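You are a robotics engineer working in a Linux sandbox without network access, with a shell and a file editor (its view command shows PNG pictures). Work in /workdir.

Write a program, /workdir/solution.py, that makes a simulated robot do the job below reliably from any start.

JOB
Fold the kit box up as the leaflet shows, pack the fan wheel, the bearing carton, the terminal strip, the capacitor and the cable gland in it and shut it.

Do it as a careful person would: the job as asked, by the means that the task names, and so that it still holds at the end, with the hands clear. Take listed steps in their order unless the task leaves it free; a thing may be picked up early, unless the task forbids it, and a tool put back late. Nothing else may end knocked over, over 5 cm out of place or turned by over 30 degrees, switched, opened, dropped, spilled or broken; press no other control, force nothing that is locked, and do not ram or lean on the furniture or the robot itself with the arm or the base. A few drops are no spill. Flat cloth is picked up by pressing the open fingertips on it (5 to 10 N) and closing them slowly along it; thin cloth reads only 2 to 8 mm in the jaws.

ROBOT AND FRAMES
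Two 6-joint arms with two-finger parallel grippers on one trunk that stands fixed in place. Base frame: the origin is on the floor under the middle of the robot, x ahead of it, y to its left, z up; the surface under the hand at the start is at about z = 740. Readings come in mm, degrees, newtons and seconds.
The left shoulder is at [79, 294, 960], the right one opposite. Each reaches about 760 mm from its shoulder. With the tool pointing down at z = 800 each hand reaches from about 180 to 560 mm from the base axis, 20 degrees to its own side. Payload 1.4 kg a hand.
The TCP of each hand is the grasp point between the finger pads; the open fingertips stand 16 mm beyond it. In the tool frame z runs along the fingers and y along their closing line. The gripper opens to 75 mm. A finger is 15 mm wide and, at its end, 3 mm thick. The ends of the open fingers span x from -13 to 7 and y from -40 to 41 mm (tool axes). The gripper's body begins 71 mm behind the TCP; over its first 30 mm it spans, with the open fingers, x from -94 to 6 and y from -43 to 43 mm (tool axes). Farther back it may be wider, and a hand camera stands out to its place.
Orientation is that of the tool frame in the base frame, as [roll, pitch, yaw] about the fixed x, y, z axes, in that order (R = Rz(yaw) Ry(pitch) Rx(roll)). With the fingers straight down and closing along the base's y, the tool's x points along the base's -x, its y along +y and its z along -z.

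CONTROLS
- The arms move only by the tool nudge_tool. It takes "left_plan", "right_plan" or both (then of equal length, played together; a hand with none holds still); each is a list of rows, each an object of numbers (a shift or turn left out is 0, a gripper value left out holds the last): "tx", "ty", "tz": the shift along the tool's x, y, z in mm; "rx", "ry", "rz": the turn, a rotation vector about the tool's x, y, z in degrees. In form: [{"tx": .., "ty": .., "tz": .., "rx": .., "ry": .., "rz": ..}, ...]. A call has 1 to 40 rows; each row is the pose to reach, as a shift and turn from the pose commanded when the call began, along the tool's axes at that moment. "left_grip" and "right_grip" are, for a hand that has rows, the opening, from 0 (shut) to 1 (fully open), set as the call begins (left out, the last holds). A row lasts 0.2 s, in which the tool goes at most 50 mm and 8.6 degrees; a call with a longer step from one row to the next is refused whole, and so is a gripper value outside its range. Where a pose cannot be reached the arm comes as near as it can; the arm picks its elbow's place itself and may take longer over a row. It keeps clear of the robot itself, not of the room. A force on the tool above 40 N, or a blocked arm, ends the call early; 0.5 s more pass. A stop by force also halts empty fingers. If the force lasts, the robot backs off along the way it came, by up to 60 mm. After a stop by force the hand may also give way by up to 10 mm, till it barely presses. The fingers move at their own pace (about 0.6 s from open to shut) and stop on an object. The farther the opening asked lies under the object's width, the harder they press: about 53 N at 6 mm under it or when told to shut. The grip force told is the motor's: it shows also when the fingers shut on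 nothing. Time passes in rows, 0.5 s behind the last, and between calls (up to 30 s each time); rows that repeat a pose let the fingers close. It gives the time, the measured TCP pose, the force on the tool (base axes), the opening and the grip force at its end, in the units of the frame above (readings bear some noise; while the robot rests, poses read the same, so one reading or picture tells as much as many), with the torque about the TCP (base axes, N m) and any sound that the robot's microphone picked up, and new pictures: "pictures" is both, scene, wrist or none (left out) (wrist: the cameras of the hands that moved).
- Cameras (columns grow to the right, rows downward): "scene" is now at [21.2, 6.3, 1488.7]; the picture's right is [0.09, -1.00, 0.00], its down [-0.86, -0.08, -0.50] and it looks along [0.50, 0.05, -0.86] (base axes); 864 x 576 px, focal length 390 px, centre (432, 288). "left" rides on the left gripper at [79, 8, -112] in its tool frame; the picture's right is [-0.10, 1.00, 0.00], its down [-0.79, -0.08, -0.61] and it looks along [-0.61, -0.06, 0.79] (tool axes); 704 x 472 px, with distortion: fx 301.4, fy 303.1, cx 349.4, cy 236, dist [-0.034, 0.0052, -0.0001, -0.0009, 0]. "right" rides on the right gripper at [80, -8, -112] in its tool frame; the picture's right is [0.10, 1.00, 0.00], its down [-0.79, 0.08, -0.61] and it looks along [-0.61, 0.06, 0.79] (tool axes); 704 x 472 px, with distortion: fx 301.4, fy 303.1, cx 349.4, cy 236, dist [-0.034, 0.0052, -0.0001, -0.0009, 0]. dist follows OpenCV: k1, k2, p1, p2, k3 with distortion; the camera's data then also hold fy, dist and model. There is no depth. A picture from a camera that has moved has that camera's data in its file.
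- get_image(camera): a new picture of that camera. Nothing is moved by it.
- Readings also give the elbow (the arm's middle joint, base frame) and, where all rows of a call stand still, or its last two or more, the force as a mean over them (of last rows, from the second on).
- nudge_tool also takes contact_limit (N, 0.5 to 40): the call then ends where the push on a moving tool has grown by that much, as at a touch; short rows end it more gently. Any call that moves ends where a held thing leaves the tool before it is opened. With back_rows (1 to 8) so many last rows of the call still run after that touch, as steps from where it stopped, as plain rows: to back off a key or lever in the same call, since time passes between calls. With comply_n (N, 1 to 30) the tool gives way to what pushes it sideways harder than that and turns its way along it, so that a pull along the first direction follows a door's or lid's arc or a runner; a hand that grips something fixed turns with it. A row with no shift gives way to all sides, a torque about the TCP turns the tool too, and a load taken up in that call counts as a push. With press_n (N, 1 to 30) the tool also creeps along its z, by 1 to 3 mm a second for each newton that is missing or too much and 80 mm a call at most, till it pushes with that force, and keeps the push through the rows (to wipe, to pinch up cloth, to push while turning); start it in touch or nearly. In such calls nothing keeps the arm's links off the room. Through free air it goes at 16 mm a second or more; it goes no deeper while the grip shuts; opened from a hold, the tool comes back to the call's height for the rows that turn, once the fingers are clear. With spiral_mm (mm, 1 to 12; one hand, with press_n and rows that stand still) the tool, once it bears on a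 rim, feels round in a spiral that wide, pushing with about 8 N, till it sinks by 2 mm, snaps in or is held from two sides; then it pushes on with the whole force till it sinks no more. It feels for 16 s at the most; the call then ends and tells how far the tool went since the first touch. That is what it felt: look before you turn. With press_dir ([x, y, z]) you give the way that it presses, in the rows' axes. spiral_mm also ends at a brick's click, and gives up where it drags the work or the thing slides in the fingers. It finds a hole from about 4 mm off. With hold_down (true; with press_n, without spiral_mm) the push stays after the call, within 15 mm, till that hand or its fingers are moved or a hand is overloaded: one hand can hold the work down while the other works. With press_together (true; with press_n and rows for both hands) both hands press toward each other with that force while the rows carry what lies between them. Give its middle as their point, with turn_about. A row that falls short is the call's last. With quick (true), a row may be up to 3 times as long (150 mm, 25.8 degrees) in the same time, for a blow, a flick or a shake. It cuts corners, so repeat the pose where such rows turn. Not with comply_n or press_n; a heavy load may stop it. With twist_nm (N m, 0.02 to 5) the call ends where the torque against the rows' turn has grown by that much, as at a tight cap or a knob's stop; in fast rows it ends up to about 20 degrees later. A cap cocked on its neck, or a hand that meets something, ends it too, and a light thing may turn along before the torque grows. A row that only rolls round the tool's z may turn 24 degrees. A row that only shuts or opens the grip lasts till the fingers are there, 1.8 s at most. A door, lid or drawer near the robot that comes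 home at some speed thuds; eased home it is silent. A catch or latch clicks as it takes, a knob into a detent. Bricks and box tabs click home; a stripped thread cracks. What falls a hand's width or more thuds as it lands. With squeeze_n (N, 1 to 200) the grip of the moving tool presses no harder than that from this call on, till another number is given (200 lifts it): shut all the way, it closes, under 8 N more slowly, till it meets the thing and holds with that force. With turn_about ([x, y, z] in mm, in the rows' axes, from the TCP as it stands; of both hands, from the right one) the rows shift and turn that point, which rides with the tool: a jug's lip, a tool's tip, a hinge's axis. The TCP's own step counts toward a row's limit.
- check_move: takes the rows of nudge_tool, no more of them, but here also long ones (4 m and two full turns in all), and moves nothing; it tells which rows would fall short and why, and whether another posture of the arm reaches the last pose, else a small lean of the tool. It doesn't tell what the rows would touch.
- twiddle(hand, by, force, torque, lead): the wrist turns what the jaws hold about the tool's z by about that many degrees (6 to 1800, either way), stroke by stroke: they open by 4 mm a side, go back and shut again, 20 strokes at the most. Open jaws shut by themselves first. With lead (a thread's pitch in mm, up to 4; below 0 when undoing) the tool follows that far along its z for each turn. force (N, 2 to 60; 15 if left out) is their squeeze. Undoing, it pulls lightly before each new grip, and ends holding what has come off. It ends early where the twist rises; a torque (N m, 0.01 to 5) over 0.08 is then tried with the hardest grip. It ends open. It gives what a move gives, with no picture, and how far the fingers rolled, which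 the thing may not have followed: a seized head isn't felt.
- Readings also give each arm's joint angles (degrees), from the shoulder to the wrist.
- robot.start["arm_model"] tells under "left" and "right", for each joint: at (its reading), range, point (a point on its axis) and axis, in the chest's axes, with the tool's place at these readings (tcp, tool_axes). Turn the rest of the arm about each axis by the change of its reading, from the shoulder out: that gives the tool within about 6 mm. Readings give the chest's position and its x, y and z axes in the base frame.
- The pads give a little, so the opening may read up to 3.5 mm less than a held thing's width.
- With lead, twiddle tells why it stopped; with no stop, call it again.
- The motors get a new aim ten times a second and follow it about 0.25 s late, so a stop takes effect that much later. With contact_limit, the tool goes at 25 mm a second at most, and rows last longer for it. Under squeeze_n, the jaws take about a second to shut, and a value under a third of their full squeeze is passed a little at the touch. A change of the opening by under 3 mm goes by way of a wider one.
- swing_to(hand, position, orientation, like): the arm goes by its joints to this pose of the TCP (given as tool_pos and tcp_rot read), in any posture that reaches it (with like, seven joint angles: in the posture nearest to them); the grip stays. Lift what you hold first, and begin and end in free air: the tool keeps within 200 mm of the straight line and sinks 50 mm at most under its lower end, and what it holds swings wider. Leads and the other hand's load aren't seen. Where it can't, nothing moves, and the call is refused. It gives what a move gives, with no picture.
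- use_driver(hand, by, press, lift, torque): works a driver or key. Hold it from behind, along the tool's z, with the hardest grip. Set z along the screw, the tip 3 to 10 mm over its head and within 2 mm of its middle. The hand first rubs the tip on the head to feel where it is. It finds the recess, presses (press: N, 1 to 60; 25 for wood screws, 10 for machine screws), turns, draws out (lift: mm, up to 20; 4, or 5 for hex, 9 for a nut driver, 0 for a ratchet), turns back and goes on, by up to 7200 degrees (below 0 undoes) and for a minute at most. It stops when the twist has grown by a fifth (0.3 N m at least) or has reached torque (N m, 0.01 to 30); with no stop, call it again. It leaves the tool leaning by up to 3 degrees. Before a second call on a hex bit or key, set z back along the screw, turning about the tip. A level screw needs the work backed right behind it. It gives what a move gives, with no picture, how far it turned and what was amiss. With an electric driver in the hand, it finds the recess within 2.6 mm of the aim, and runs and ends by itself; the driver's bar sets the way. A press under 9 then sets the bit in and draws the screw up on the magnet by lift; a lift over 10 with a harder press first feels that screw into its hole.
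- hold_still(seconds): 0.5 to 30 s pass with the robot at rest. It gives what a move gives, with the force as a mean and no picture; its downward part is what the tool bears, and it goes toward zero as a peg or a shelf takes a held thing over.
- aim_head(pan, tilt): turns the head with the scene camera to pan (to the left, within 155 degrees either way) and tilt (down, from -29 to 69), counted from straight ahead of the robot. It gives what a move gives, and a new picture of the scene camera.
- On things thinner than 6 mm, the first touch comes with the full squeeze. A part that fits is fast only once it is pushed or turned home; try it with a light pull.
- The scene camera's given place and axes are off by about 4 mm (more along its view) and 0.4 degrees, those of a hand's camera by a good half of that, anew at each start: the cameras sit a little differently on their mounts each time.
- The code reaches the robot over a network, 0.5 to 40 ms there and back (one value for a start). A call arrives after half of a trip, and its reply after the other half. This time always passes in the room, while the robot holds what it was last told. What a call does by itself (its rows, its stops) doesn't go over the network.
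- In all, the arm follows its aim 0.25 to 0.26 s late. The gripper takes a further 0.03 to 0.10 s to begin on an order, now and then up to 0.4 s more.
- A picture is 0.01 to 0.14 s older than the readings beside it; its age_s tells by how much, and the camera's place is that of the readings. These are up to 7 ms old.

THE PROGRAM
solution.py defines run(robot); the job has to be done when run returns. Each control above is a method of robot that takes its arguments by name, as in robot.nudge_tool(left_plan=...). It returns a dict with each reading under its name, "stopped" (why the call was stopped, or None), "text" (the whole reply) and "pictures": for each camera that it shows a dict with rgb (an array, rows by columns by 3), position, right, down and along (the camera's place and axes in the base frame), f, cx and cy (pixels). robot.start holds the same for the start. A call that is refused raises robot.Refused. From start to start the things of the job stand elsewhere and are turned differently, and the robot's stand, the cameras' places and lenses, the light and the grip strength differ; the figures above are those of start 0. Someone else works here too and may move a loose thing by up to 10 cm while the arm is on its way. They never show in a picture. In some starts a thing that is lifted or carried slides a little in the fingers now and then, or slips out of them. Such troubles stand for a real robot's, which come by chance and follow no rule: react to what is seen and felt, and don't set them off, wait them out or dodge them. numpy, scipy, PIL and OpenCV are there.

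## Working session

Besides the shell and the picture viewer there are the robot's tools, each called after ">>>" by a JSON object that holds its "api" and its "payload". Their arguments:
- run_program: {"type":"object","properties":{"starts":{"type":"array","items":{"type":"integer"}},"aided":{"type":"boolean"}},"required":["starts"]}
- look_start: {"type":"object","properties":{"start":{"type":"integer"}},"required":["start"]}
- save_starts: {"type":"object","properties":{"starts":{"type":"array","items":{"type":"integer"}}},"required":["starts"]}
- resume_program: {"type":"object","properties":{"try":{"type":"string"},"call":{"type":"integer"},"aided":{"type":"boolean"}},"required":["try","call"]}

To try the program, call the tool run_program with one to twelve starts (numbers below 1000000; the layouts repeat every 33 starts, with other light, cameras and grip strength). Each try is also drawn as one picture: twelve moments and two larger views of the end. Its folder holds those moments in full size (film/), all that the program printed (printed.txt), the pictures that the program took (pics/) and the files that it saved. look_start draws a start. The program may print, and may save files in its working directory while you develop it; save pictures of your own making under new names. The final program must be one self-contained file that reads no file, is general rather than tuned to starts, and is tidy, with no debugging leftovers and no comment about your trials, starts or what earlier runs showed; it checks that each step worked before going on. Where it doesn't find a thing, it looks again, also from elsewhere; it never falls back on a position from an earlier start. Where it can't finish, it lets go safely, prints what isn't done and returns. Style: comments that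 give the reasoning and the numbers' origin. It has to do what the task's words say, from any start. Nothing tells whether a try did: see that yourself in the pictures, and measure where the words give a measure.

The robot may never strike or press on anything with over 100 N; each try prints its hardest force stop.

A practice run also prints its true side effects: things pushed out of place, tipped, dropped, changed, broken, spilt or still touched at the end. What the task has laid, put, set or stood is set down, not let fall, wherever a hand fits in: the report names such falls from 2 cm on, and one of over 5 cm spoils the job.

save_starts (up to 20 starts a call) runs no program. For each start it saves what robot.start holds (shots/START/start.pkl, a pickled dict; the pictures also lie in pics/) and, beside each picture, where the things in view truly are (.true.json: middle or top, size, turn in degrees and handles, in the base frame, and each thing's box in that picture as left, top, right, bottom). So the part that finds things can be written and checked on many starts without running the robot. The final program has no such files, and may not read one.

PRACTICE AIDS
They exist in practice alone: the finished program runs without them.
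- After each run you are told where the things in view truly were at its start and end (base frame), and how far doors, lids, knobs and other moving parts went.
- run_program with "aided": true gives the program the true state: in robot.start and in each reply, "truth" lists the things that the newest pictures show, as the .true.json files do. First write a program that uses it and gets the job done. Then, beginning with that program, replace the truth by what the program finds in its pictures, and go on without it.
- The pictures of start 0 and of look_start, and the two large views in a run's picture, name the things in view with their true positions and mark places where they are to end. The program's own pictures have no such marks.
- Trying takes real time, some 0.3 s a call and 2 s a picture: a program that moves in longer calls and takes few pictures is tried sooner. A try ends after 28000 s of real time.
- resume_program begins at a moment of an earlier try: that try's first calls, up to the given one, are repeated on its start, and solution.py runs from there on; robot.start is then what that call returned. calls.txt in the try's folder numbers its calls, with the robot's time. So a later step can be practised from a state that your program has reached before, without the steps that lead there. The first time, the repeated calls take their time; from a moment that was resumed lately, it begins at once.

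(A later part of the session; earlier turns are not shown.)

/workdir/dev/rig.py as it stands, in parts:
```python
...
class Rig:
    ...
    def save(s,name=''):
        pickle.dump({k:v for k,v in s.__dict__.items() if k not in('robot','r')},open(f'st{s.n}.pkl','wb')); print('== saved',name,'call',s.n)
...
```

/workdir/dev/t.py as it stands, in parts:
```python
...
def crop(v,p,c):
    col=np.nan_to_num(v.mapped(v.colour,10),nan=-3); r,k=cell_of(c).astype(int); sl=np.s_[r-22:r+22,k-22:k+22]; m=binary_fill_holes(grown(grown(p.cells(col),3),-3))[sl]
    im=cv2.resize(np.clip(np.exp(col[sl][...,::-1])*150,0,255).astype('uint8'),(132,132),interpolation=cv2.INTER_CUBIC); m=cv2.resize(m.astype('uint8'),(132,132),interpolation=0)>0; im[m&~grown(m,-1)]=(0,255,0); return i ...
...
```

>>> {"api": "run_program", "payload": {"starts": [55,56,36,39,41,43,46,48,49,50,51,52], "aided": false}}

```text
start 55: the program ran to its end; ended at 319 s after 186 calls; force stops 0; side effects: none; picture: runs/103_start55/film.png
truly, at the start (base frame, mm): kit box middle [357.0, -150.0, 741.0], turned -100.0 degrees; fan wheel middle [432.0, -461.0, 749.0], turned -139.0 degrees; kit box inside top [359.0, -150.0, 743.0], turned -100.0 degrees; bearing carton middle [468.0, 291.0, 748.0], turned -92.0 degrees; terminal strip middle [496.0, 214.0, 751.0], turned -76.0 degrees; capacitor middle [239.0, 185.0, 749.0], turned -16.0 degrees; cable gland middle [335.0, -437.0, 751.0], turned -87.0 degrees; kit box right side middle [333.0, -282.0, 741.0], turned to 0.0 degrees (shut 90.0, open 0.0); kit box front wall middle [269.0, -134.0, 741.0], turned to -0.0 degrees (shut 90.0, open 0.0); kit box right front ear middle [243.0, -266.0, 741.0], turned to -0.0 degrees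 (shut 90.0, open 0.0); kit box back wall middle [445.0, -166.0, 741.0], turned to -0.0 degrees (shut 90.0, open 0.0); kit box right back ear middle [421.0, -298.0, 741.0], turned to 0.0 degrees (shut 90.0, open 0.0); kit box wall top middle [244.0, -130.0, 741.0], turned to -0.0 degrees (shut 90.0, open 0.0); kit box inner wall middle [219.0, -125.0, 741.0], turned to -0.0 degrees (shut 90.0, open 0.0); kit box lid middle [528.0, -181.0, 741.0], turned to -0.0 degrees (shut 90.0, open 0.0); kit box right lid wing middle [508.0, -303.0, 741.0], turned to 0.0 degrees (shut 90.0, open 0.0)
truly, at the end (base frame, mm): kit box middle [293.0, -18.0, 742.0], turned -107.0 degrees; fan wheel middle [432.0, -461.0, 749.0], turned -139.0 degrees; kit box inside top [295.0, -19.0, 743.0], turned -107.0 degrees; bearing carton middle [468.0, 291.0, 748.0], turned -92.0 degrees; terminal strip middle [496.0, 214.0, 751.0], turned -76.0 degrees; capacitor middle [315.0, 240.0, 749.0], turned -12.0 degrees; cable gland middle [335.0, -437.0, 751.0], turned -87.0 degrees; kit box right back ear middle [345.0, -154.0, 764.0], turned to -1.1 degrees (shut 90.0, open 0.0); kit box right lid wing middle [427.0, -187.0, 742.0], turned to 0.5 degrees (shut 90.0, open 0.0); kit box right side middle [260.0, -128.0, 764.0], turned to 82.6 degrees (shut 90.0, open 0.0); kit box left front ear middle [239.0, 121.0, 764.0], turned to -11.5 degrees (shut 90.0, open 0.0); kit box left side middle [325.0, 90.0, 764.0], turned to 85.9 degrees (shut 90.0, open 0.0)
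truly, parts that move: kit box right side turns from 90 (shut) to 0 (open) degrees: 0 at the start, 0 to 139.9 on the way, 82.6 at the end; kit box front wall turns from 90 (shut) to 0 (open) degrees: -0 at the start, -0 to 0.2 on the way, 0.2 at the end; kit box right front ear turns from 90 (shut) to 0 (open) degrees: -0 at the start, -11.3 to 0.2 on the way, -1.1 at the end; kit box back wall turns from 90 (shut) to 0 (open) degrees: -0 at the start, -0 to 0.2 on the way, -0 at the end; kit box right back ear turns from 90 (shut) to 0 (open) degrees: 0 at the start, -11.3 to 0.6 on the way, -1.1 at the end; kit box wall top turns from 90 (shut) to 0 (open) degrees: -0 at the start, -0 to -0 on the way, 0 at the end; kit box inner wall turns from 90 (shut) to 0 (open) degrees: -0 at the start, -0 to -0 on the way, 0 at the end; kit box lid turns from 90 (shut) to 0 (open) degrees: -0 at the start, -0.1 to -0 on the way, 0 at the end
Stopped: moving the box did not work.  Not done: fold in the left ears; fold in the right ears; straighten the left side; straighten the right side; turn the front wall to the left hand; bend the front wall; roll the front wall over; bend the back wall; turn the box back; raise the back wall and the lid; move the box out to the hands' best reach; fold in the left wing; fold in the right wing; fold the flap; pack the fan wheel; pack the bearing carton; pack the terminal strip; pack the capacitor; pack the cable gland; check the packing; turn the lid to the right hand; shut the lid; press the lid home.

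start 56: the program ran to its end; ended at 591 s after 353 calls; force stops 0; side effects: none; picture: runs/103_start56/film.png
truly, at the start (base frame, mm): kit box middle [440.0, -118.0, 741.0], turned -111.0 degrees; fan wheel middle [702.0, -385.0, 749.0], turned -123.0 degrees; kit box inside top [441.0, -118.0, 743.0], turned -111.0 degrees; bearing carton middle [393.0, 163.0, 748.0], turned 145.0 degrees; terminal strip middle [484.0, 90.0, 751.0], turned 81.0 degrees; capacitor middle [533.0, 191.0, 749.0], turned 174.0 degrees; cable gland middle [404.0, -322.0, 751.0], turned 166.0 degrees; kit box right side middle [391.0, -243.0, 741.0], turned to 0.0 degrees (shut 90.0, open 0.0); kit box right back ear middle [474.0, -275.0, 741.0], turned to 0.0 degrees (shut 90.0, open 0.0); kit box right front ear middle [305.0, -209.0, 741.0], turned to -0.0 degrees (shut 90.0, open 0.0); kit box right lid wing middle [559.0, -297.0, 741.0], turned to 0.0 degrees (shut 90.0, open 0.0)
truly, at the end (base frame, mm): kit box middle [267.0, 9.0, 742.0], turned -90.0 degrees; fan wheel middle [488.0, -354.0, 749.0], turned -131.0 degrees; kit box inside top [269.0, 9.0, 743.0], turned -90.0 degrees; bearing carton middle [405.0, 242.0, 748.0], turned 169.0 degrees; terminal strip middle [481.0, 292.0, 751.0], turned 94.0 degrees; capacitor middle [534.0, 189.0, 749.0], turned -179.0 degrees; cable gland middle [407.0, -338.0, 751.0], turned 159.0 degrees; kit box left side middle [267.0, 121.0, 764.0], turned to 89.8 degrees (shut 90.0, open 0.0); kit box left lid wing middle [440.0, 133.0, 764.0], turned to 0.4 degrees (shut 90.0, open 0.0); kit box right side middle [267.0, -102.0, 764.0], turned to 90.0 degrees (shut 90.0, open 0.0); kit box left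 back ear middle [331.0, 95.0, 764.0], turned to 88.6 degrees (shut 90.0, open 0.0); kit box right lid wing middle [441.0, -114.0, 764.0], turned to 0.5 degrees (shut 90.0, open 0.0)
truly, parts that move: kit box right side turns from 90 (shut) to 0 (open) degrees: 0 at the start, 0 to 147.9 on the way, 90 at the end; kit box right back ear turns from 90 (shut) to 0 (open) degrees: 0 at the start, -33.4 to 151.8 on the way, 87.6 at the end; kit box right front ear turns from 90 (shut) to 0 (open) degrees: -0 at the start, -33.4 to 144.2 on the way, 89.6 at the end; kit box right lid wing turns from 90 (shut) to 0 (open) degrees: 0 at the start, 0 to 0.6 on the way, 0.5 at the end; kit box left front ear turns from 90 (shut) to 0 (open) degrees: -0 at the start, -28 to 143.1 on the way, 89.6 at the end; kit box left side turns from 90 (shut) to 0 (open) degrees: 0 at the start, 0 to 146.7 on the way, 89.8 at the end; kit box inner wall turns from 90 (shut) to 0 (open) degrees: -0 at the start, -0 to 110.8 on the way, 102.4 at the end; kit box wall top turns from 90 (shut) to 0 (open) degrees: -0 at the start, -0 to 97.4 on the way, 76.4 at the end
setting the terminal strip aside: stopped in row 15 (left hand): the held thing left the tool; the commanded pose is now the measured one; looking again
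Stopped: moving the box did not work.  Not done: turn the box back; raise the back wall and the lid; move the box out to the hands' best reach; fold in the left wing; fold in the right wing; fold the flap; pack the fan wheel; pack the bearing carton; pack the terminal strip; pack the capacitor; pack the cable gland; check the packing; turn the lid to the right hand; shut the lid; press the lid home.

start 36: the program ran to its end; ended at 796 s after 443 calls; force stops 0; side effects: none; picture: runs/103_start36/film.png
truly, at the start (base frame, mm): kit box middle [462.0, 6.0, 741.0], turned -89.0 degrees; fan wheel middle [411.0, -340.0, 749.0], turned -49.0 degrees; kit box inside top [463.0, 6.0, 743.0], turned -89.0 degrees; bearing carton middle [491.0, 304.0, 748.0], turned -169.0 degrees; terminal strip middle [527.0, 231.0, 751.0], turned -17.0 degrees; capacitor middle [379.0, 235.0, 749.0], turned 110.0 degrees; cable gland middle [660.0, -314.0, 751.0], turned -69.0 degrees; kit box inner wall middle [321.0, 4.0, 741.0], turned to -0.0 degrees (shut 90.0, open 0.0); kit box right front ear middle [372.0, -129.0, 741.0], turned to -0.0 degrees (shut 90.0, open 0.0); kit box wall top middle [347.0, 4.0, 741.0], turned to -0.0 degrees (shut 90.0, open 0.0); kit box front wall middle [372.0, 5.0, 741.0], turned to -0.0 degrees (shut 90.0, open 0.0); kit box right side middle [464.0, -128.0, 741.0], turned to 0.0 degrees (shut 90.0, open 0.0); kit box left front ear middle [368.0, 139.0, 741.0], turned to -0.0 degrees (shut 90.0, open 0.0); kit box right back ear middle [553.0, -126.0, 741.0], turned to 0.0 degrees (shut 90.0, open 0.0); kit box left side middle [459.0, 140.0, 741.0], turned to 0.0 degrees (shut 90.0, open 0.0); kit box back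 wall middle [551.0, 8.0, 741.0], turned to -0.0 degrees (shut 90.0, open 0.0)
truly, at the end (base frame, mm): kit box middle [373.0, 6.0, 741.0], turned 180.0 degrees; fan wheel middle [311.0, 7.0, 752.0], turned -50.0 degrees; kit box inside top [373.0, 4.0, 743.0], turned 180.0 degrees
truly, parts that move: kit box inner wall turns from 90 (shut) to 0 (open) degrees: -0 at the start, -0 to 110.6 on the way, 98.7 at the end; kit box right front ear turns from 90 (shut) to 0 (open) degrees: -0 at the start, -29 to 144.2 on the way, 89.6 at the end; kit box wall top turns from 90 (shut) to 0 (open) degrees: -0 at the start, -0 to 97.5 on the way, 81.8 at the end; kit box front wall turns from 90 (shut) to 0 (open) degrees: -0 at the start, -0.1 to 91.7 on the way, 89.5 at the end; kit box right side turns from 90 (shut) to 0 (open) degrees: 0 at the start, 0 to 146.9 on the way, 89.7 at the end; kit box left front ear turns from 90 (shut) to 0 (open) degrees: -0 at the start, -26.1 to 145.7 on the way, 89.6 at the end; kit box right back ear turns from 90 (shut) to 0 (open) degrees: 0 at the start, -29 to 153.8 on the way, 89.3 at the end; kit box left side turns from 90 (shut) to 0 (open) degrees: 0 at the start, 0 to 145.5 on the way, 89 at the end
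The box is folded, packed and shut.

start 39: the program ran to its end; ended at 855 s after 489 calls; force stops 1, the hardest at 40 N; side effects: none; picture: runs/103_start39/film.png
truly, at the start (base frame, mm): kit box middle [496.0, -68.0, 741.0], turned 116.0 degrees; fan wheel middle [499.0, -330.0, 749.0], turned -124.0 degrees; kit box inside top [495.0, -69.0, 743.0], turned 116.0 degrees; bearing carton middle [478.0, 380.0, 748.0], turned 84.0 degrees; terminal strip middle [358.0, 125.0, 751.0], turned 127.0 degrees; capacitor middle [340.0, 281.0, 749.0], turned 14.0 degrees; cable gland middle [345.0, -333.0, 751.0], turned 55.0 degrees; kit box right side middle [438.0, 53.0, 741.0], turned to 0.0 degrees (shut 90.0, open 0.0); kit box lid middle [340.0, -144.0, 741.0], turned to -0.0 degrees (shut 90.0, open 0.0); kit box right front ear middle [520.0, 93.0, 741.0], turned to -0.0 degrees (shut 90.0, open 0.0); kit box lid flap middle [269.0, -178.0, 741.0], turned to 0.0 degrees (shut 90.0, open 0.0); kit box right back ear middle [358.0, 14.0, 741.0], turned to 0.0 degrees (shut 90.0, open 0.0); kit box right lid wing middle [284.0, -33.0, 741.0], turned to 0.0 degrees (shut 90.0, open 0.0); kit box back wall middle [416.0, -107.0, 741.0], turned to -0.0 degrees (shut 90.0, open 0.0); kit box left lid wing middle [392.0, -256.0, 741.0], turned to 0.0 degrees (shut 90.0, open 0.0); kit box left back ear middle [475.0, -227.0, 741.0], turned to 0.0 degrees (shut 90.0, open 0.0)
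truly, at the end (base frame, mm): kit box middle [375.0, -8.0, 741.0], turned -180.0 degrees; fan wheel middle [311.0, -8.0, 752.0], turned -135.0 degrees; kit box inside top [375.0, -9.0, 743.0], turned -180.0 degrees; terminal strip middle [429.0, 16.0, 754.0], turned 0.0 degrees
truly, parts that move: kit box right side turns from 90 (shut) to 0 (open) degrees: 0 at the start, 0 to 146.2 on the way, 89.6 at the end; kit box lid turns from 90 (shut) to 0 (open) degrees: -0 at the start, -0.1 to 94.9 on the way, 94.9 at the end; kit box right front ear turns from 90 (shut) to 0 (open) degrees: -0 at the start, -27.9 to 144.1 on the way, 89.6 at the end; kit box lid flap turns from 90 (shut) to 0 (open) degrees: 0 at the start, -17.2 to 107.4 on the way, 83.6 at the end; kit box right back ear turns from 90 (shut) to 0 (open) degrees: 0 at the start, -27.9 to 152 on the way, 89.9 at the end; kit box right lid wing turns from 90 (shut) to 0 (open) degrees: 0 at the start, 0 to 145.2 on the way, 87.6 at the end; kit box back wall turns from 90 (shut) to 0 (open) degrees: -0 at the start, -0.6 to 90.6 on the way, 88.1 at the end; kit box left lid wing turns from 90 (shut) to 0 (open) degrees: 0 at the start, 0 to 145.4 on the way, 87.6 at the end
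rolling the front wall: stopped in row 1 (left hand): the force on the tool passed its limit at 40 N (the readings are from after the stop); the commanded pose is now the measured one; looking again
packing the capacitor: the capacitor is not in the fingers; looking again
The box is folded, packed and shut.

start 41: the program ran to its end; ended at 844 s after 487 calls; force stops 0; side effects: none; picture: runs/103_start41/film.png
truly, at the start (base frame, mm): kit box middle [370.0, -112.0, 741.0], turned -71.0 degrees; fan wheel middle [465.0, -326.0, 749.0], turned -102.0 degrees; kit box inside top [372.0, -112.0, 743.0], turned -71.0 degrees; bearing carton middle [442.0, 190.0, 748.0], turned -155.0 degrees; terminal strip middle [250.0, 243.0, 751.0], turned -145.0 degrees; capacitor middle [335.0, 188.0, 749.0], turned 94.0 degrees; cable gland middle [385.0, -307.0, 751.0], turned 81.0 degrees; kit box right front ear middle [327.0, -269.0, 741.0], turned to -0.0 degrees (shut 90.0, open 0.0); kit box front wall middle [286.0, -141.0, 741.0], turned to -0.0 degrees (shut 90.0, open 0.0); kit box right side middle [414.0, -239.0, 741.0], turned to 0.0 degrees (shut 90.0, open 0.0); kit box wall top middle [261.0, -150.0, 741.0], turned to -0.0 degrees (shut 90.0, open 0.0); kit box inner wall middle [237.0, -158.0, 741.0], turned to -0.0 degrees (shut 90.0, open 0.0); kit box right back ear middle [498.0, -210.0, 741.0], turned to 0.0 degrees (shut 90.0, open 0.0); kit box back wall middle [454.0, -83.0, 741.0], turned to -0.0 degrees (shut 90.0, open 0.0); kit box left front ear middle [239.0, -16.0, 741.0], turned to -0.0 degrees (shut 90.0, open 0.0); kit box left side middle [326.0, 15.0, 741.0], turned to 0.0 degrees (shut 90.0, open 0.0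)
truly, at the end (base frame, mm): kit box middle [369.0, -11.0, 741.0], turned -180.0 degrees; fan wheel middle [306.0, -12.0, 752.0], turned -101.0 degrees; kit box inside top [369.0, -13.0, 743.0], turned -180.0 degrees; cable gland middle [357.0, -49.0, 754.0], turned -166.0 degrees
truly, parts that move: kit box right front ear turns from 90 (shut) to 0 (open) degrees: -0 at the start, -27 to 143.3 on the way, 89.6 at the end; kit box front wall turns from 90 (shut) to 0 (open) degrees: -0 at the start, -0.1 to 92.1 on the way, 89.5 at the end; kit box right side turns from 90 (shut) to 0 (open) degrees: 0 at the start, 0 to 145.8 on the way, 89.6 at the end; kit box wall top turns from 90 (shut) to 0 (open) degrees: -0 at the start, -0 to 97.6 on the way, 80.2 at the end; kit box inner wall turns from 90 (shut) to 0 (open) degrees: -0 at the start, -0 to 111.3 on the way, 99.1 at the end; kit box right back ear turns from 90 (shut) to 0 (open) degrees: 0 at the start, -27 to 154.6 on the way, 89.5 at the end; kit box back wall turns from 90 (shut) to 0 (open) degrees: -0 at the start, -0.6 to 90.6 on the way, 88.4 at the end; kit box left front ear turns from 90 (shut) to 0 (open) degrees: -0 at the start, -22.8 to 146.1 on the way, 89.6 at the end
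packing the cable gland: stopped in row 16 (right hand): the held thing left the tool; the commanded pose is now the measured one; looking again
The box is folded, packed and shut.

start 43: the program ran to its end; ended at 827 s after 474 calls; force stops 0; side effects: none; picture: runs/103_start43/film.png
truly, at the start (base frame, mm): kit box middle [359.0, -109.0, 741.0], turned -117.0 degrees; fan wheel middle [344.0, -401.0, 749.0], turned 96.0 degrees; kit box inside top [361.0, -110.0, 743.0], turned -117.0 degrees; bearing carton middle [466.0, 81.0, 748.0], turned 30.0 degrees; terminal strip middle [276.0, 195.0, 751.0], turned -175.0 degrees; capacitor middle [216.0, 107.0, 749.0], turned -19.0 degrees; cable gland middle [281.0, -354.0, 751.0], turned 32.0 degrees; kit box right side middle [299.0, -229.0, 741.0], turned to 0.0 degrees (shut 90.0, open 0.0); kit box left front ear middle [337.0, 52.0, 741.0], turned to -0.0 degrees (shut 90.0, open 0.0); kit box right back ear middle [378.0, -269.0, 741.0], turned to 0.0 degrees (shut 90.0, open 0.0); kit box left side middle [419.0, 10.0, 741.0], turned to 0.0 degrees (shut 90.0, open 0.0); kit box right front ear middle [217.0, -188.0, 741.0], turned to -0.0 degrees (shut 90.0, open 0.0); kit box back wall middle [439.0, -150.0, 741.0], turned to -0.0 degrees (shut 90.0, open 0.0); kit box wall top middle [256.0, -58.0, 741.0], turned to -0.0 degrees (shut 90.0, open 0.0); kit box front wall middle [279.0, -69.0, 741.0], turned to -0.0 degrees (shut 90.0, open 0.0); kit box right lid wing middle [461.0, -299.0, 741.0], turned to 0.0 degrees (shut 90.0, open 0.0)
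truly, at the end (base frame, mm): kit box middle [365.0, 1.0, 741.0], turned 179.0 degrees; fan wheel middle [303.0, 1.0, 752.0], turned 126.0 degrees; kit box inside top [365.0, -1.0, 743.0], turned 179.0 degrees; cable gland middle [354.0, -33.0, 754.0], turned 32.0 degrees
truly, parts that move: kit box right side turns from 90 (shut) to 0 (open) degrees: 0 at the start, 0 to 144.6 on the way, 89.7 at the end; kit box left front ear turns from 90 (shut) to 0 (open) degrees: -0 at the start, -28 to 144.3 on the way, 89.6 at the end; kit box right back ear turns from 90 (shut) to 0 (open) degrees: 0 at the start, -23.6 to 154 on the way, 89.4 at the end; kit box left side turns from 90 (shut) to 0 (open) degrees: 0 at the start, 0 to 146.7 on the way, 89.7 at the end; kit box right front ear turns from 90 (shut) to 0 (open) degrees: -0 at the start, -23.6 to 146.4 on the way, 89.6 at the end; kit box back wall turns from 90 (shut) to 0 (open) degrees: -0 at the start, -0.7 to 90.6 on the way, 87.6 at the end; kit box wall top turns from 90 (shut) to 0 (open) degrees: -0 at the start, -0 to 98.1 on the way, 83.8 at the end; kit box front wall turns from 90 (shut) to 0 (open) degrees: -0 at the start, -0.1 to 91.9 on the way, 89.4 at the end
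The box is folded, packed and shut.

start 46: the program ran to its end; ended at 826 s after 469 calls; force stops 0; side effects: none; picture: runs/103_start46/film.png
truly, at the start (base frame, mm): kit box middle [341.0, -155.0, 741.0], turned -83.0 degrees; fan wheel middle [306.0, -420.0, 749.0], turned 16.0 degrees; kit box inside top [343.0, -154.0, 743.0], turned -83.0 degrees; bearing carton middle [313.0, 191.0, 748.0], turned 171.0 degrees; terminal strip middle [456.0, 133.0, 751.0], turned -78.0 degrees; capacitor middle [602.0, 232.0, 749.0], turned 37.0 degrees; kit box right side middle [358.0, -288.0, 741.0], turned to 0.0 degrees (shut 90.0, open 0.0); kit box right front ear middle [267.0, -299.0, 741.0], turned to -0.0 degrees (shut 90.0, open 0.0); kit box right back ear middle [446.0, -277.0, 741.0], turned to 0.0 degrees (shut 90.0, open 0.0); kit box front wall middle [253.0, -166.0, 741.0], turned to -0.0 degrees (shut 90.0, open 0.0); kit box wall top middle [227.0, -169.0, 741.0], turned to -0.0 degrees (shut 90.0, open 0.0); kit box inner wall middle [202.0, -172.0, 741.0], turned to -0.0 degrees (shut 90.0, open 0.0); kit box back wall middle [430.0, -144.0, 741.0], turned to -0.0 degrees (shut 90.0, open 0.0); kit box right lid wing middle [531.0, -256.0, 741.0], turned to 0.0 degrees (shut 90.0, open 0.0); kit box lid middle [513.0, -133.0, 741.0], turned to -0.0 degrees (shut 90.0, open 0.0); kit box left side middle [325.0, -21.0, 741.0], turned to 0.0 degrees (shut 90.0, open 0.0)
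truly, at the end (base frame, mm): kit box middle [364.0, -15.0, 741.0], turned -179.0 degrees; kit box inside top [364.0, -17.0, 743.0], turned -179.0 degrees; bearing carton middle [357.0, -1.0, 751.0], turned 1.0 degrees; terminal strip middle [418.0, 9.0, 754.0], turned -179.0 degrees; cable gland middle [353.0, -54.0, 754.0], turned 75.0 degrees
truly, parts that move: kit box right side turns from 90 (shut) to 0 (open) degrees: 0 at the start, 0 to 147.3 on the way, 89.8 at the end; kit box right front ear turns from 90 (shut) to 0 (open) degrees: -0 at the start, -30.9 to 147 on the way, 89.6 at the end; kit box right back ear turns from 90 (shut) to 0 (open) degrees: 0 at the start, -30.8 to 152 on the way, 89.4 at the end; kit box front wall turns from 90 (shut) to 0 (open) degrees: -0 at the start, -0 to 91.2 on the way, 89.5 at the end; kit box wall top turns from 90 (shut) to 0 (open) degrees: -0 at the start, -0 to 97.9 on the way, 84 at the end; kit box inner wall turns from 90 (shut) to 0 (open) degrees: -0 at the start, -0 to 109.6 on the way, 96.5 at the end; kit box back wall turns from 90 (shut) to 0 (open) degrees: -0 at the start, -0.6 to 90.6 on the way, 87.5 at the end; kit box right lid wing turns from 90 (shut) to 0 (open) degrees: 0 at the start, 0 to 146.5 on the way, 87.6 at the end
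The box is folded, packed and shut.

start 48: the program ran to its end; ended at 884 s after 501 calls; force stops 1, the hardest at 40 N; side effects: none; picture: runs/103_start48/film.png
truly, at the start (base frame, mm): kit box middle [354.0, -167.0, 741.0], turned -101.0 degrees; fan wheel middle [346.0, -423.0, 749.0], turned -148.0 degrees; kit box inside top [356.0, -167.0, 743.0], turned -101.0 degrees; bearing carton middle [448.0, 35.0, 748.0], turned 170.0 degrees; terminal strip middle [335.0, 59.0, 751.0], turned 21.0 degrees; capacitor middle [405.0, 177.0, 749.0], turned 54.0 degrees; cable gland middle [234.0, -422.0, 751.0], turned 73.0 degrees; kit box right side middle [329.0, -299.0, 741.0], turned to 0.0 degrees (shut 90.0, open 0.0); kit box right front ear middle [239.0, -282.0, 741.0], turned to -0.0 degrees (shut 90.0, open 0.0); kit box front wall middle [266.0, -150.0, 741.0], turned to -0.0 degrees (shut 90.0, open 0.0); kit box right back ear middle [416.0, -315.0, 741.0], turned to 0.0 degrees (shut 90.0, open 0.0); kit box wall top middle [241.0, -146.0, 741.0], turned to -0.0 degrees (shut 90.0, open 0.0); kit box inner wall middle [216.0, -141.0, 741.0], turned to -0.0 degrees (shut 90.0, open 0.0); kit box back wall middle [442.0, -183.0, 741.0], turned to -0.0 degrees (shut 90.0, open 0.0); kit box right lid wing middle [504.0, -321.0, 741.0], turned to 0.0 degrees (shut 90.0, open 0.0); kit box lid middle [524.0, -199.0, 741.0], turned to -0.0 degrees (shut 90.0, open 0.0)
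truly, at the end (base frame, mm): kit box middle [371.0, -2.0, 741.0], turned 180.0 degrees; fan wheel middle [307.0, -2.0, 752.0], turned -119.0 degrees; kit box inside top [371.0, -4.0, 743.0], turned 180.0 degrees; bearing carton middle [369.0, 11.0, 751.0], turned 89.0 degrees; terminal strip middle [425.0, 16.0, 754.0], turned 179.0 degrees; capacitor middle [420.0, -29.0, 752.0], turned 180.0 degrees
truly, parts that move: kit box right side turns from 90 (shut) to 0 (open) degrees: 0 at the start, 0 to 144 on the way, 89.6 at the end; kit box right front ear turns from 90 (shut) to 0 (open) degrees: -0 at the start, -22.2 to 145.5 on the way, 89.6 at the end; kit box front wall turns from 90 (shut) to 0 (open) degrees: -0 at the start, -0 to 92.5 on the way, 89.5 at the end; kit box right back ear turns from 90 (shut) to 0 (open) degrees: 0 at the start, -22.2 to 154.4 on the way, 89.3 at the end; kit box wall top turns from 90 (shut) to 0 (open) degrees: -0 at the start, -0 to 98.7 on the way, 84.4 at the end; kit box inner wall turns from 90 (shut) to 0 (open) degrees: -0 at the start, -0 to 111.2 on the way, 96.1 at the end; kit box back wall turns from 90 (shut) to 0 (open) degrees: -0 at the start, -0.6 to 90.6 on the way, 87.4 at the end; kit box right lid wing turns from 90 (shut) to 0 (open) degrees: 0 at the start, 0 to 146.1 on the way, 87.6 at the end
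folding the left side: stopped (right hand): the force on the tool passed its limit at 40 N (the readings are from after the stop); the commanded pose is now the measured one; looking again
The box is folded, packed and shut.

start 49: the program ran to its end; ended at 822 s after 468 calls; force stops 0; side effects: none; picture: runs/103_start49/film.png
truly, at the start (base frame, mm): kit box middle [389.0, -42.0, 741.0], turned -58.0 degrees; fan wheel middle [427.0, -410.0, 749.0], turned -172.0 degrees; kit box inside top [390.0, -41.0, 743.0], turned -58.0 degrees; bearing carton middle [673.0, 128.0, 748.0], turned 24.0 degrees; terminal strip middle [412.0, 289.0, 751.0], turned -120.0 degrees; capacitor middle [619.0, 247.0, 749.0], turned 125.0 degrees; cable gland middle [487.0, -226.0, 751.0], turned -60.0 degrees; kit box right front ear middle [381.0, -204.0, 741.0], turned to -0.0 degrees (shut 90.0, open 0.0); kit box front wall middle [313.0, -89.0, 741.0], turned to -0.0 degrees (shut 90.0, open 0.0); kit box wall top middle [291.0, -103.0, 741.0], turned to -0.0 degrees (shut 90.0, open 0.0); kit box right side middle [459.0, -156.0, 741.0], turned to 0.0 degrees (shut 90.0, open 0.0); kit box inner wall middle [269.0, -116.0, 741.0], turned to -0.0 degrees (shut 90.0, open 0.0); kit box right back ear middle [535.0, -109.0, 741.0], turned to 0.0 degrees (shut 90.0, open 0.0); kit box back wall middle [465.0, 5.0, 741.0], turned to -0.0 degrees (shut 90.0, open 0.0); kit box left front ear middle [240.0, 23.0, 741.0], turned to -0.0 degrees (shut 90.0, open 0.0); kit box left side middle [318.0, 72.0, 741.0], turned to 0.0 degrees (shut 90.0, open 0.0)
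truly, at the end (base frame, mm): kit box middle [380.0, -12.0, 741.0], turned 179.0 degrees; kit box inside top [380.0, -13.0, 743.0], turned 179.0 degrees; bearing carton middle [379.0, 5.0, 751.0], turned 179.0 degrees; terminal strip middle [437.0, 11.0, 754.0], turned -1.0 degrees
truly, parts that move: kit box right front ear turns from 90 (shut) to 0 (open) degrees: -0 at the start, -27.2 to 143.5 on the way, 89.6 at the end; kit box front wall turns from 90 (shut) to 0 (open) degrees: -0 at the start, -0 to 92.5 on the way, 89.5 at the end; kit box wall top turns from 90 (shut) to 0 (open) degrees: -0 at the start, -0 to 97.9 on the way, 81 at the end; kit box right side turns from 90 (shut) to 0 (open) degrees: 0 at the start, 0 to 145.8 on the way, 89.9 at the end; kit box inner wall turns from 90 (shut) to 0 (open) degrees: -0 at the start, -0 to 109.6 on the way, 98.5 at the end; kit box right back ear turns from 90 (shut) to 0 (open) degrees: 0 at the start, -27.1 to 152.5 on the way, 89.4 at the end; kit box back wall turns from 90 (shut) to 0 (open) degrees: -0 at the start, -0.6 to 90.6 on the way, 87.4 at the end; kit box left front ear turns from 90 (shut) to 0 (open) degrees: -0 at the start, -23.5 to 146.8 on the way, 89.6 at the end
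The box is folded, packed and shut.

start 50: the program ran to its end; ended at 839 s after 478 calls; force stops 0; side effects: none; picture: runs/103_start50/film.png
truly, at the start (base frame, mm): kit box middle [372.0, -127.0, 741.0], turned -83.0 degrees; fan wheel middle [328.0, -401.0, 749.0], turned -61.0 degrees; kit box inside top [374.0, -127.0, 743.0], turned -83.0 degrees; bearing carton middle [462.0, 90.0, 748.0], turned -168.0 degrees; terminal strip middle [383.0, 111.0, 751.0], turned 84.0 degrees; capacitor middle [582.0, 96.0, 749.0], turned -71.0 degrees; cable gland middle [408.0, -364.0, 751.0], turned -158.0 degrees; kit box right front ear middle [297.0, -271.0, 741.0], turned to -0.0 degrees (shut 90.0, open 0.0); kit box right side middle [388.0, -261.0, 741.0], turned to 0.0 degrees (shut 90.0, open 0.0)
truly, at the end (base frame, mm): kit box middle [377.0, -6.0, 741.0], turned -179.0 degrees; fan wheel middle [316.0, -8.0, 752.0], turned -30.0 degrees; kit box inside top [377.0, -7.0, 743.0], turned -179.0 degrees; cable gland middle [369.0, -41.0, 754.0], turned -157.0 degrees
truly, parts that move: kit box right front ear turns from 90 (shut) to 0 (open) degrees: -0 at the start, -29.6 to 145.4 on the way, 89.6 at the end; kit box right side turns from 90 (shut) to 0 (open) degrees: 0 at the start, 0 to 147 on the way, 89.7 at the end; kit box right back ear turns from 90 (shut) to 0 (open) degrees: 0 at the start, -29.6 to 151.9 on the way, 89.4 at the end; kit box wall top turns from 90 (shut) to 0 (open) degrees: -0 at the start, -0 to 97.6 on the way, 82.5 at the end; kit box front wall turns from 90 (shut) to 0 (open) degrees: -0 at the start, -0 to 91.7 on the way, 89.4 at the end; kit box inner wall turns from 90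 (shut) to 0 (open) degrees: -0 at the start, -0 to 111.4 on the way, 97 at the end; kit box right lid wing turns from 90 (shut) to 0 (open) degrees: 0 at the start, 0 to 145.7 on the way, 87.6 at the end; kit box left side turns from 90 (shut) to 0 (open) degrees: 0 at the start, -0.1 to 144.7 on the way, 89.8 at the end
The box is folded, packed and shut.

start 51: the program ran to its end; ended at 856 s after 485 calls; force stops 0; side effects: none; picture: runs/103_start51/film.png
truly, at the start (base frame, mm): kit box middle [392.0, -36.0, 741.0], turned 35.0 degrees; fan wheel middle [418.0, -315.0, 749.0], turned 38.0 degrees; kit box inside top [391.0, -34.0, 743.0], turned 35.0 degrees; bearing carton middle [306.0, 316.0, 748.0], turned 146.0 degrees; terminal strip middle [232.0, 240.0, 751.0], turned -170.0 degrees; capacitor middle [265.0, 391.0, 749.0], turned -33.0 degrees; cable gland middle [324.0, -251.0, 751.0], turned 100.0 degrees; kit box left side middle [282.0, -113.0, 741.0], turned to 0.0 degrees (shut 90.0, open 0.0); kit box right lid wing middle [392.0, 180.0, 741.0], turned to 0.0 degrees (shut 90.0, open 0.0); kit box left front ear middle [335.0, -188.0, 741.0], turned to -0.0 degrees (shut 90.0, open 0.0); kit box lid middle [292.0, 106.0, 741.0], turned to -0.0 degrees (shut 90.0, open 0.0); kit box left back ear middle [232.0, -40.0, 741.0], turned to 0.0 degrees (shut 90.0, open 0.0); kit box lid flap middle [247.0, 171.0, 741.0], turned to 0.0 degrees (shut 90.0, open 0.0); kit box right back ear middle [451.0, 114.0, 741.0], turned to 0.0 degrees (shut 90.0, open 0.0); kit box front wall middle [444.0, -109.0, 741.0], turned to -0.0 degrees (shut 90.0, open 0.0); kit box back wall middle [341.0, 37.0, 741.0], turned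 to -0.0 degrees (shut 90.0, open 0.0)
truly, at the end (base frame, mm): kit box middle [375.0, -3.0, 741.0], turned -180.0 degrees; fan wheel middle [312.0, -3.0, 752.0], turned 30.0 degrees; kit box inside top [375.0, -4.0, 743.0], turned -180.0 degrees; bearing carton middle [371.0, 15.0, 751.0], turned -3.0 degrees; terminal strip middle [432.0, 19.0, 754.0], turned 0.0 degrees; cable gland middle [366.0, -38.0, 754.0], turned 34.0 degrees
truly, parts that move: kit box left side turns from 90 (shut) to 0 (open) degrees: 0 at the start, 0 to 146.7 on the way, 89.8 at the end; kit box right lid wing turns from 90 (shut) to 0 (open) degrees: 0 at the start, 0 to 146.2 on the way, 87.6 at the end; kit box left front ear turns from 90 (shut) to 0 (open) degrees: -0 at the start, -28.1 to 143.5 on the way, 89.6 at the end; kit box lid turns from 90 (shut) to 0 (open) degrees: -0 at the start, -0.1 to 95.7 on the way, 95.7 at the end; kit box left back ear turns from 90 (shut) to 0 (open) degrees: 0 at the start, -28 to 150.2 on the way, 89.4 at the end; kit box lid flap turns from 90 (shut) to 0 (open) degrees: 0 at the start, -16.4 to 106.6 on the way, 82.1 at the end; kit box right back ear turns from 90 (shut) to 0 (open) degrees: 0 at the start, -27.4 to 152.5 on the way, 89.3 at the end; kit box front wall turns from 90 (shut) to 0 (open) degrees: -0 at the start, -0.2 to 91.6 on the way, 89.4 at the end
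The box is folded, packed and shut.

start 52: the program ran to its end; ended at 867 s after 484 calls; force stops 0; side effects: kit box on the floor; picture: runs/103_start52/film.png
truly, at the start (base frame, mm): kit box middle [356.0, -145.0, 741.0], turned -101.0 degrees; fan wheel middle [456.0, -429.0, 749.0], turned 72.0 degrees; kit box inside top [357.0, -145.0, 743.0], turned -101.0 degrees; bearing carton middle [261.0, 206.0, 748.0], turned -124.0 degrees; terminal strip middle [418.0, 331.0, 751.0], turned -12.0 degrees; capacitor middle [350.0, 150.0, 749.0], turned 36.0 degrees; cable gland middle [542.0, -374.0, 751.0], turned -135.0 degrees; kit box left front ear middle [292.0, 4.0, 741.0], turned to -0.0 degrees (shut 90.0, open 0.0); kit box right side middle [329.0, -277.0, 741.0], turned to 0.0 degrees (shut 90.0, open 0.0); kit box right front ear middle [239.0, -258.0, 741.0], turned to -0.0 degrees (shut 90.0, open 0.0); kit box front wall middle [268.0, -127.0, 741.0], turned to -0.0 degrees (shut 90.0, open 0.0); kit box right back ear middle [416.0, -294.0, 741.0], turned to 0.0 degrees (shut 90.0, open 0.0); kit box back wall middle [443.0, -163.0, 741.0], turned to -0.0 degrees (shut 90.0, open 0.0); kit box left side middle [382.0, -14.0, 741.0], turned to 0.0 degrees (shut 90.0, open 0.0); kit box wall top middle [243.0, -122.0, 741.0], turned to -0.0 degrees (shut 90.0, open 0.0); kit box inner wall middle [218.0, -117.0, 741.0], turned to -0.0 degrees (shut 90.0, open 0.0)
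truly, at the end (base frame, mm): kit box middle [433.0, 716.0, 1.0], turned 177.0 degrees; bearing carton middle [391.0, 651.0, 32.0], turned -6.0 degrees; capacitor middle [462.0, 684.0, 12.0], turned 167.0 degrees
truly, parts that move: kit box left front ear turns from 90 (shut) to 0 (open) degrees: -0 at the start, -27.2 to 146.5 on the way, 89.5 at the end; kit box right side turns from 90 (shut) to 0 (open) degrees: 0 at the start, 0 to 146.8 on the way, 89.7 at the end; kit box right front ear turns from 90 (shut) to 0 (open) degrees: -0 at the start, -28.3 to 144.4 on the way, 89.6 at the end; kit box front wall turns from 90 (shut) to 0 (open) degrees: -0 at the start, -0.1 to 91.3 on the way, 89.3 at the end; kit box right back ear turns from 90 (shut) to 0 (open) degrees: 0 at the start, -28.2 to 152.4 on the way, 89.4 at the end; kit box back wall turns from 90 (shut) to 0 (open) degrees: -0 at the start, -0.8 to 90.6 on the way, 87.1 at the end; kit box left side turns from 90 (shut) to 0 (open) degrees: 0 at the start, -0.1 to 145.8 on the way, 89.1 at the end; kit box wall top turns from 90 (shut) to 0 (open) degrees: -0 at the start, -0 to 97.5 on the way, 81.2 at the end
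Stopped: the box is not to be seen.  Not done: press the lid home.
```

View /workdir/runs/103_start52/film.png

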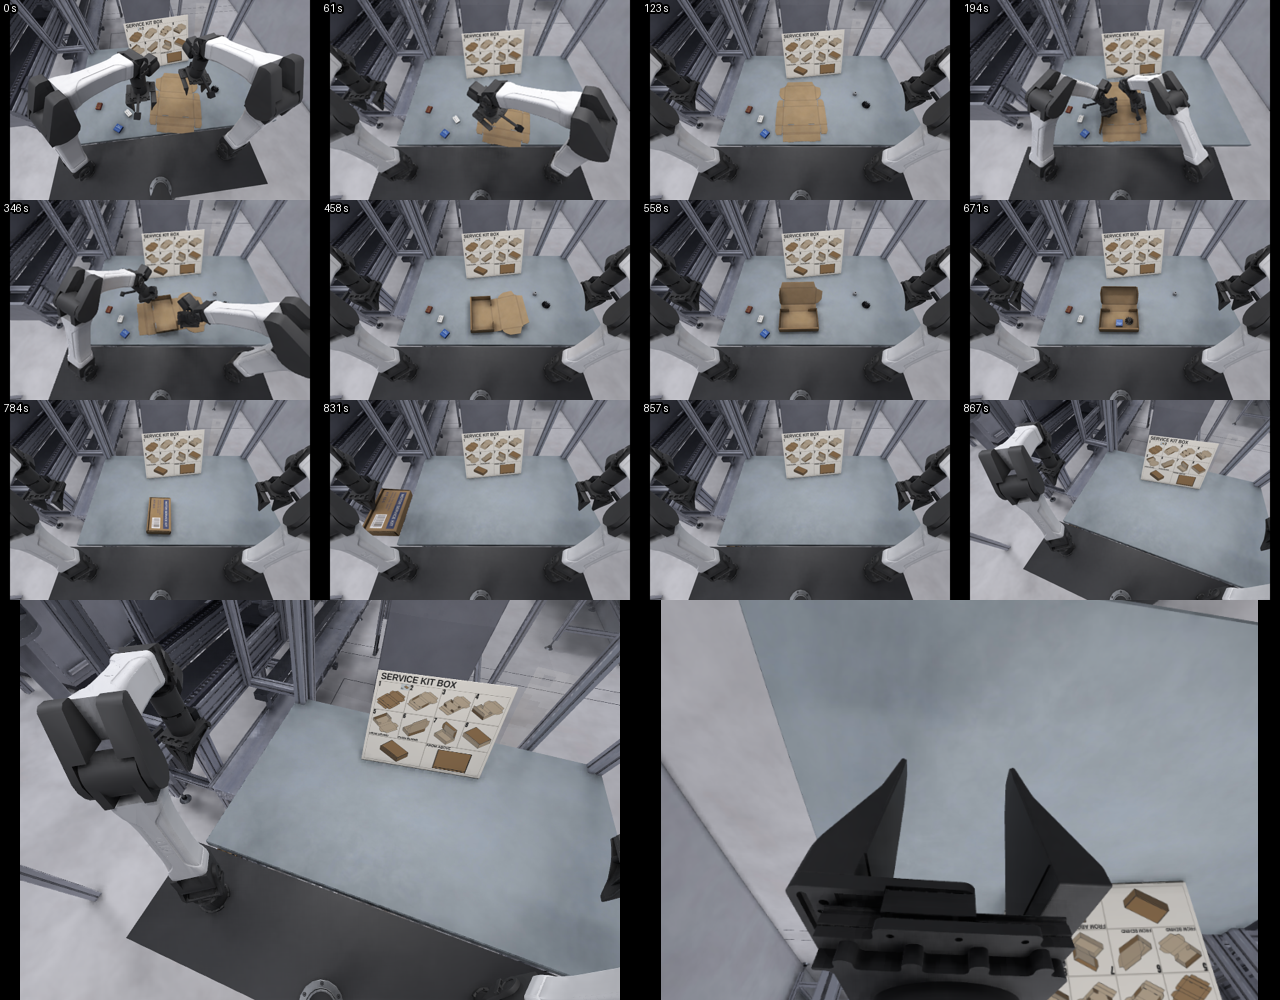

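```bash
cd /workdir; tail -28 runs/103_start52/calls.txt | cut -c1-260; ls runs/103_start52 runs/103_start52/film; ls runs/103_start52/pics | tail -12
```

```text
457 820.9 s nudge_tool
458 821.8 s nudge_tool
459 822.7 s swing_to
460 823.7 s nudge_tool
461 825.8 s nudge_tool
462 827.0 s nudge_tool
463 828.0 s nudge_tool
464 829.6 s swing_to
465 830.5 s nudge_tool
466 830.6 s get_image
467 832.1 s get_image
468 837.9 s swing_to
469 838.9 s nudge_tool
470 839.6 s nudge_tool
471 841.5 s nudge_tool
472 847.0 s hold_still
473 848.0 s nudge_tool
474 848.9 s nudge_tool
475 849.8 s swing_to
476 850.8 s nudge_tool
477 852.7 s nudge_tool
478 853.8 s nudge_tool
479 854.8 s nudge_tool
480 856.0 s swing_to
481 856.1 s get_image
482 857.4 s get_image
483 861.9 s aim_head
484 867.5 s aim_head
runs/103_start52:
calls.txt
film
film.png
pics
printed.txt
solution.py

runs/103_start52/film:
00_0s.png
01_61s.png
02_123s.png
03_194s.png
04_346s.png
05_458s.png
06_558s.png
07_671s.png
08_784s.png
09_831s.png
10_857s.png
11_867s.png
506_scene.json
506_scene.png
507_scene.json
507_scene.png
521_scene.json
521_scene.png
522_scene.json
522_scene.png
523_scene.json
523_scene.png
524_scene.json
524_scene.png
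```

```bash
cd /workdir; ls runs/103_start52/pics | tail -30 | tr '\n' ' '; python - <<'EOF'
from PIL import Image
import glob
fs=sorted(glob.glob('/workdir/runs/103_start52/pics/*_scene.png'))[-8:]
ims=[Image.open(f) for f in fs]
o=Image.new('RGB',(1500,1000))
o.paste(ims[0].crop((330,240,560,400)).resize((750,520),Image.LANCZOS),(0,0)); o.paste(ims[1].crop((330,240,560,400)).resize((750,520),Image.LANCZOS),(750,0))
o.paste(ims[2].crop((0,150,375,390)).resize((750,480),Image.LANCZOS),(0,520)); o.paste(ims[3].crop((0,150,375,390)).resize((750,480),Image.LANCZOS),(750,520))
o.save('/workdir/pics/a.png'); print(fs)
EOF
sed -n 425,460p runs/103_start52/calls.txt | tr '\n' ';'
```

```text
403_scene.json 403_scene.png 415_scene.json 415_scene.png 427_scene.json 427_scene.png 439_scene.json 439_scene.png 448_scene.json 448_scene.png 455_scene.json 455_scene.png 478_scene.json 478_scene.png 491_scene.json 491_scene.png 492_scene.json 492_scene.png 506_scene.json 506_scene.png 507_scene.json 507_scene.png 521_scene.json 521_scene.png 522_scene.json 522_scene.png 523_scene.json 523_scene.png 524_scene.json 524_scene.png ['/workdir/runs/103_start52/pics/491_scene.png', '/workdir/runs/103_start52/pics/492_scene.png', '/workdir/runs/103_start52/pics/506_scene.png', '/workdir/runs/103_start52/pics/507_scene.png', '/workdir/runs/103_start52/pics/521_scene.png', '/workdir/runs/103_start52/pics/522_scene.png', '/workdir/runs/103_start52/pics/523_scene.png', '/workdir/runs/103_start52/pics/524_scene.png']
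425 769.4 s nudge_tool;426 770.7 s nudge_tool;427 771.6 s nudge_tool;428 772.3 s nudge_tool;429 773.3 s nudge_tool;430 774.2 s nudge_tool;431 774.9 s nudge_tool;432 776.1 s nudge_tool;433 777.0 s nudge_tool;434 778.0 s nudge_tool;435 780.4 s nudge_tool;436 782.1 s swing_to;437 783.5 s swing_to;438 783.5 s get_image;439 785.6 s swing_to;440 786.8 s nudge_tool;441 788.8 s nudge_tool;442 794.3 s hold_still;443 795.2 s nudge_tool;444 796.1 s nudge_tool;445 797.1 s swing_to;446 798.0 s nudge_tool;447 799.9 s nudge_tool;448 801.1 s nudge_tool;449 802.0 s nudge_tool;450 803.7 s swing_to;451 803.7 s get_image;452 805.5 s get_image;453 811.7 s swing_to;454 812.5 s nudge_tool;455 814.4 s nudge_tool;456 819.9 s hold_still;457 820.9 s nudge_tool;458 821.8 s nudge_tool;459 822.7 s swing_to;460 823.7 s nudge_tool;
```

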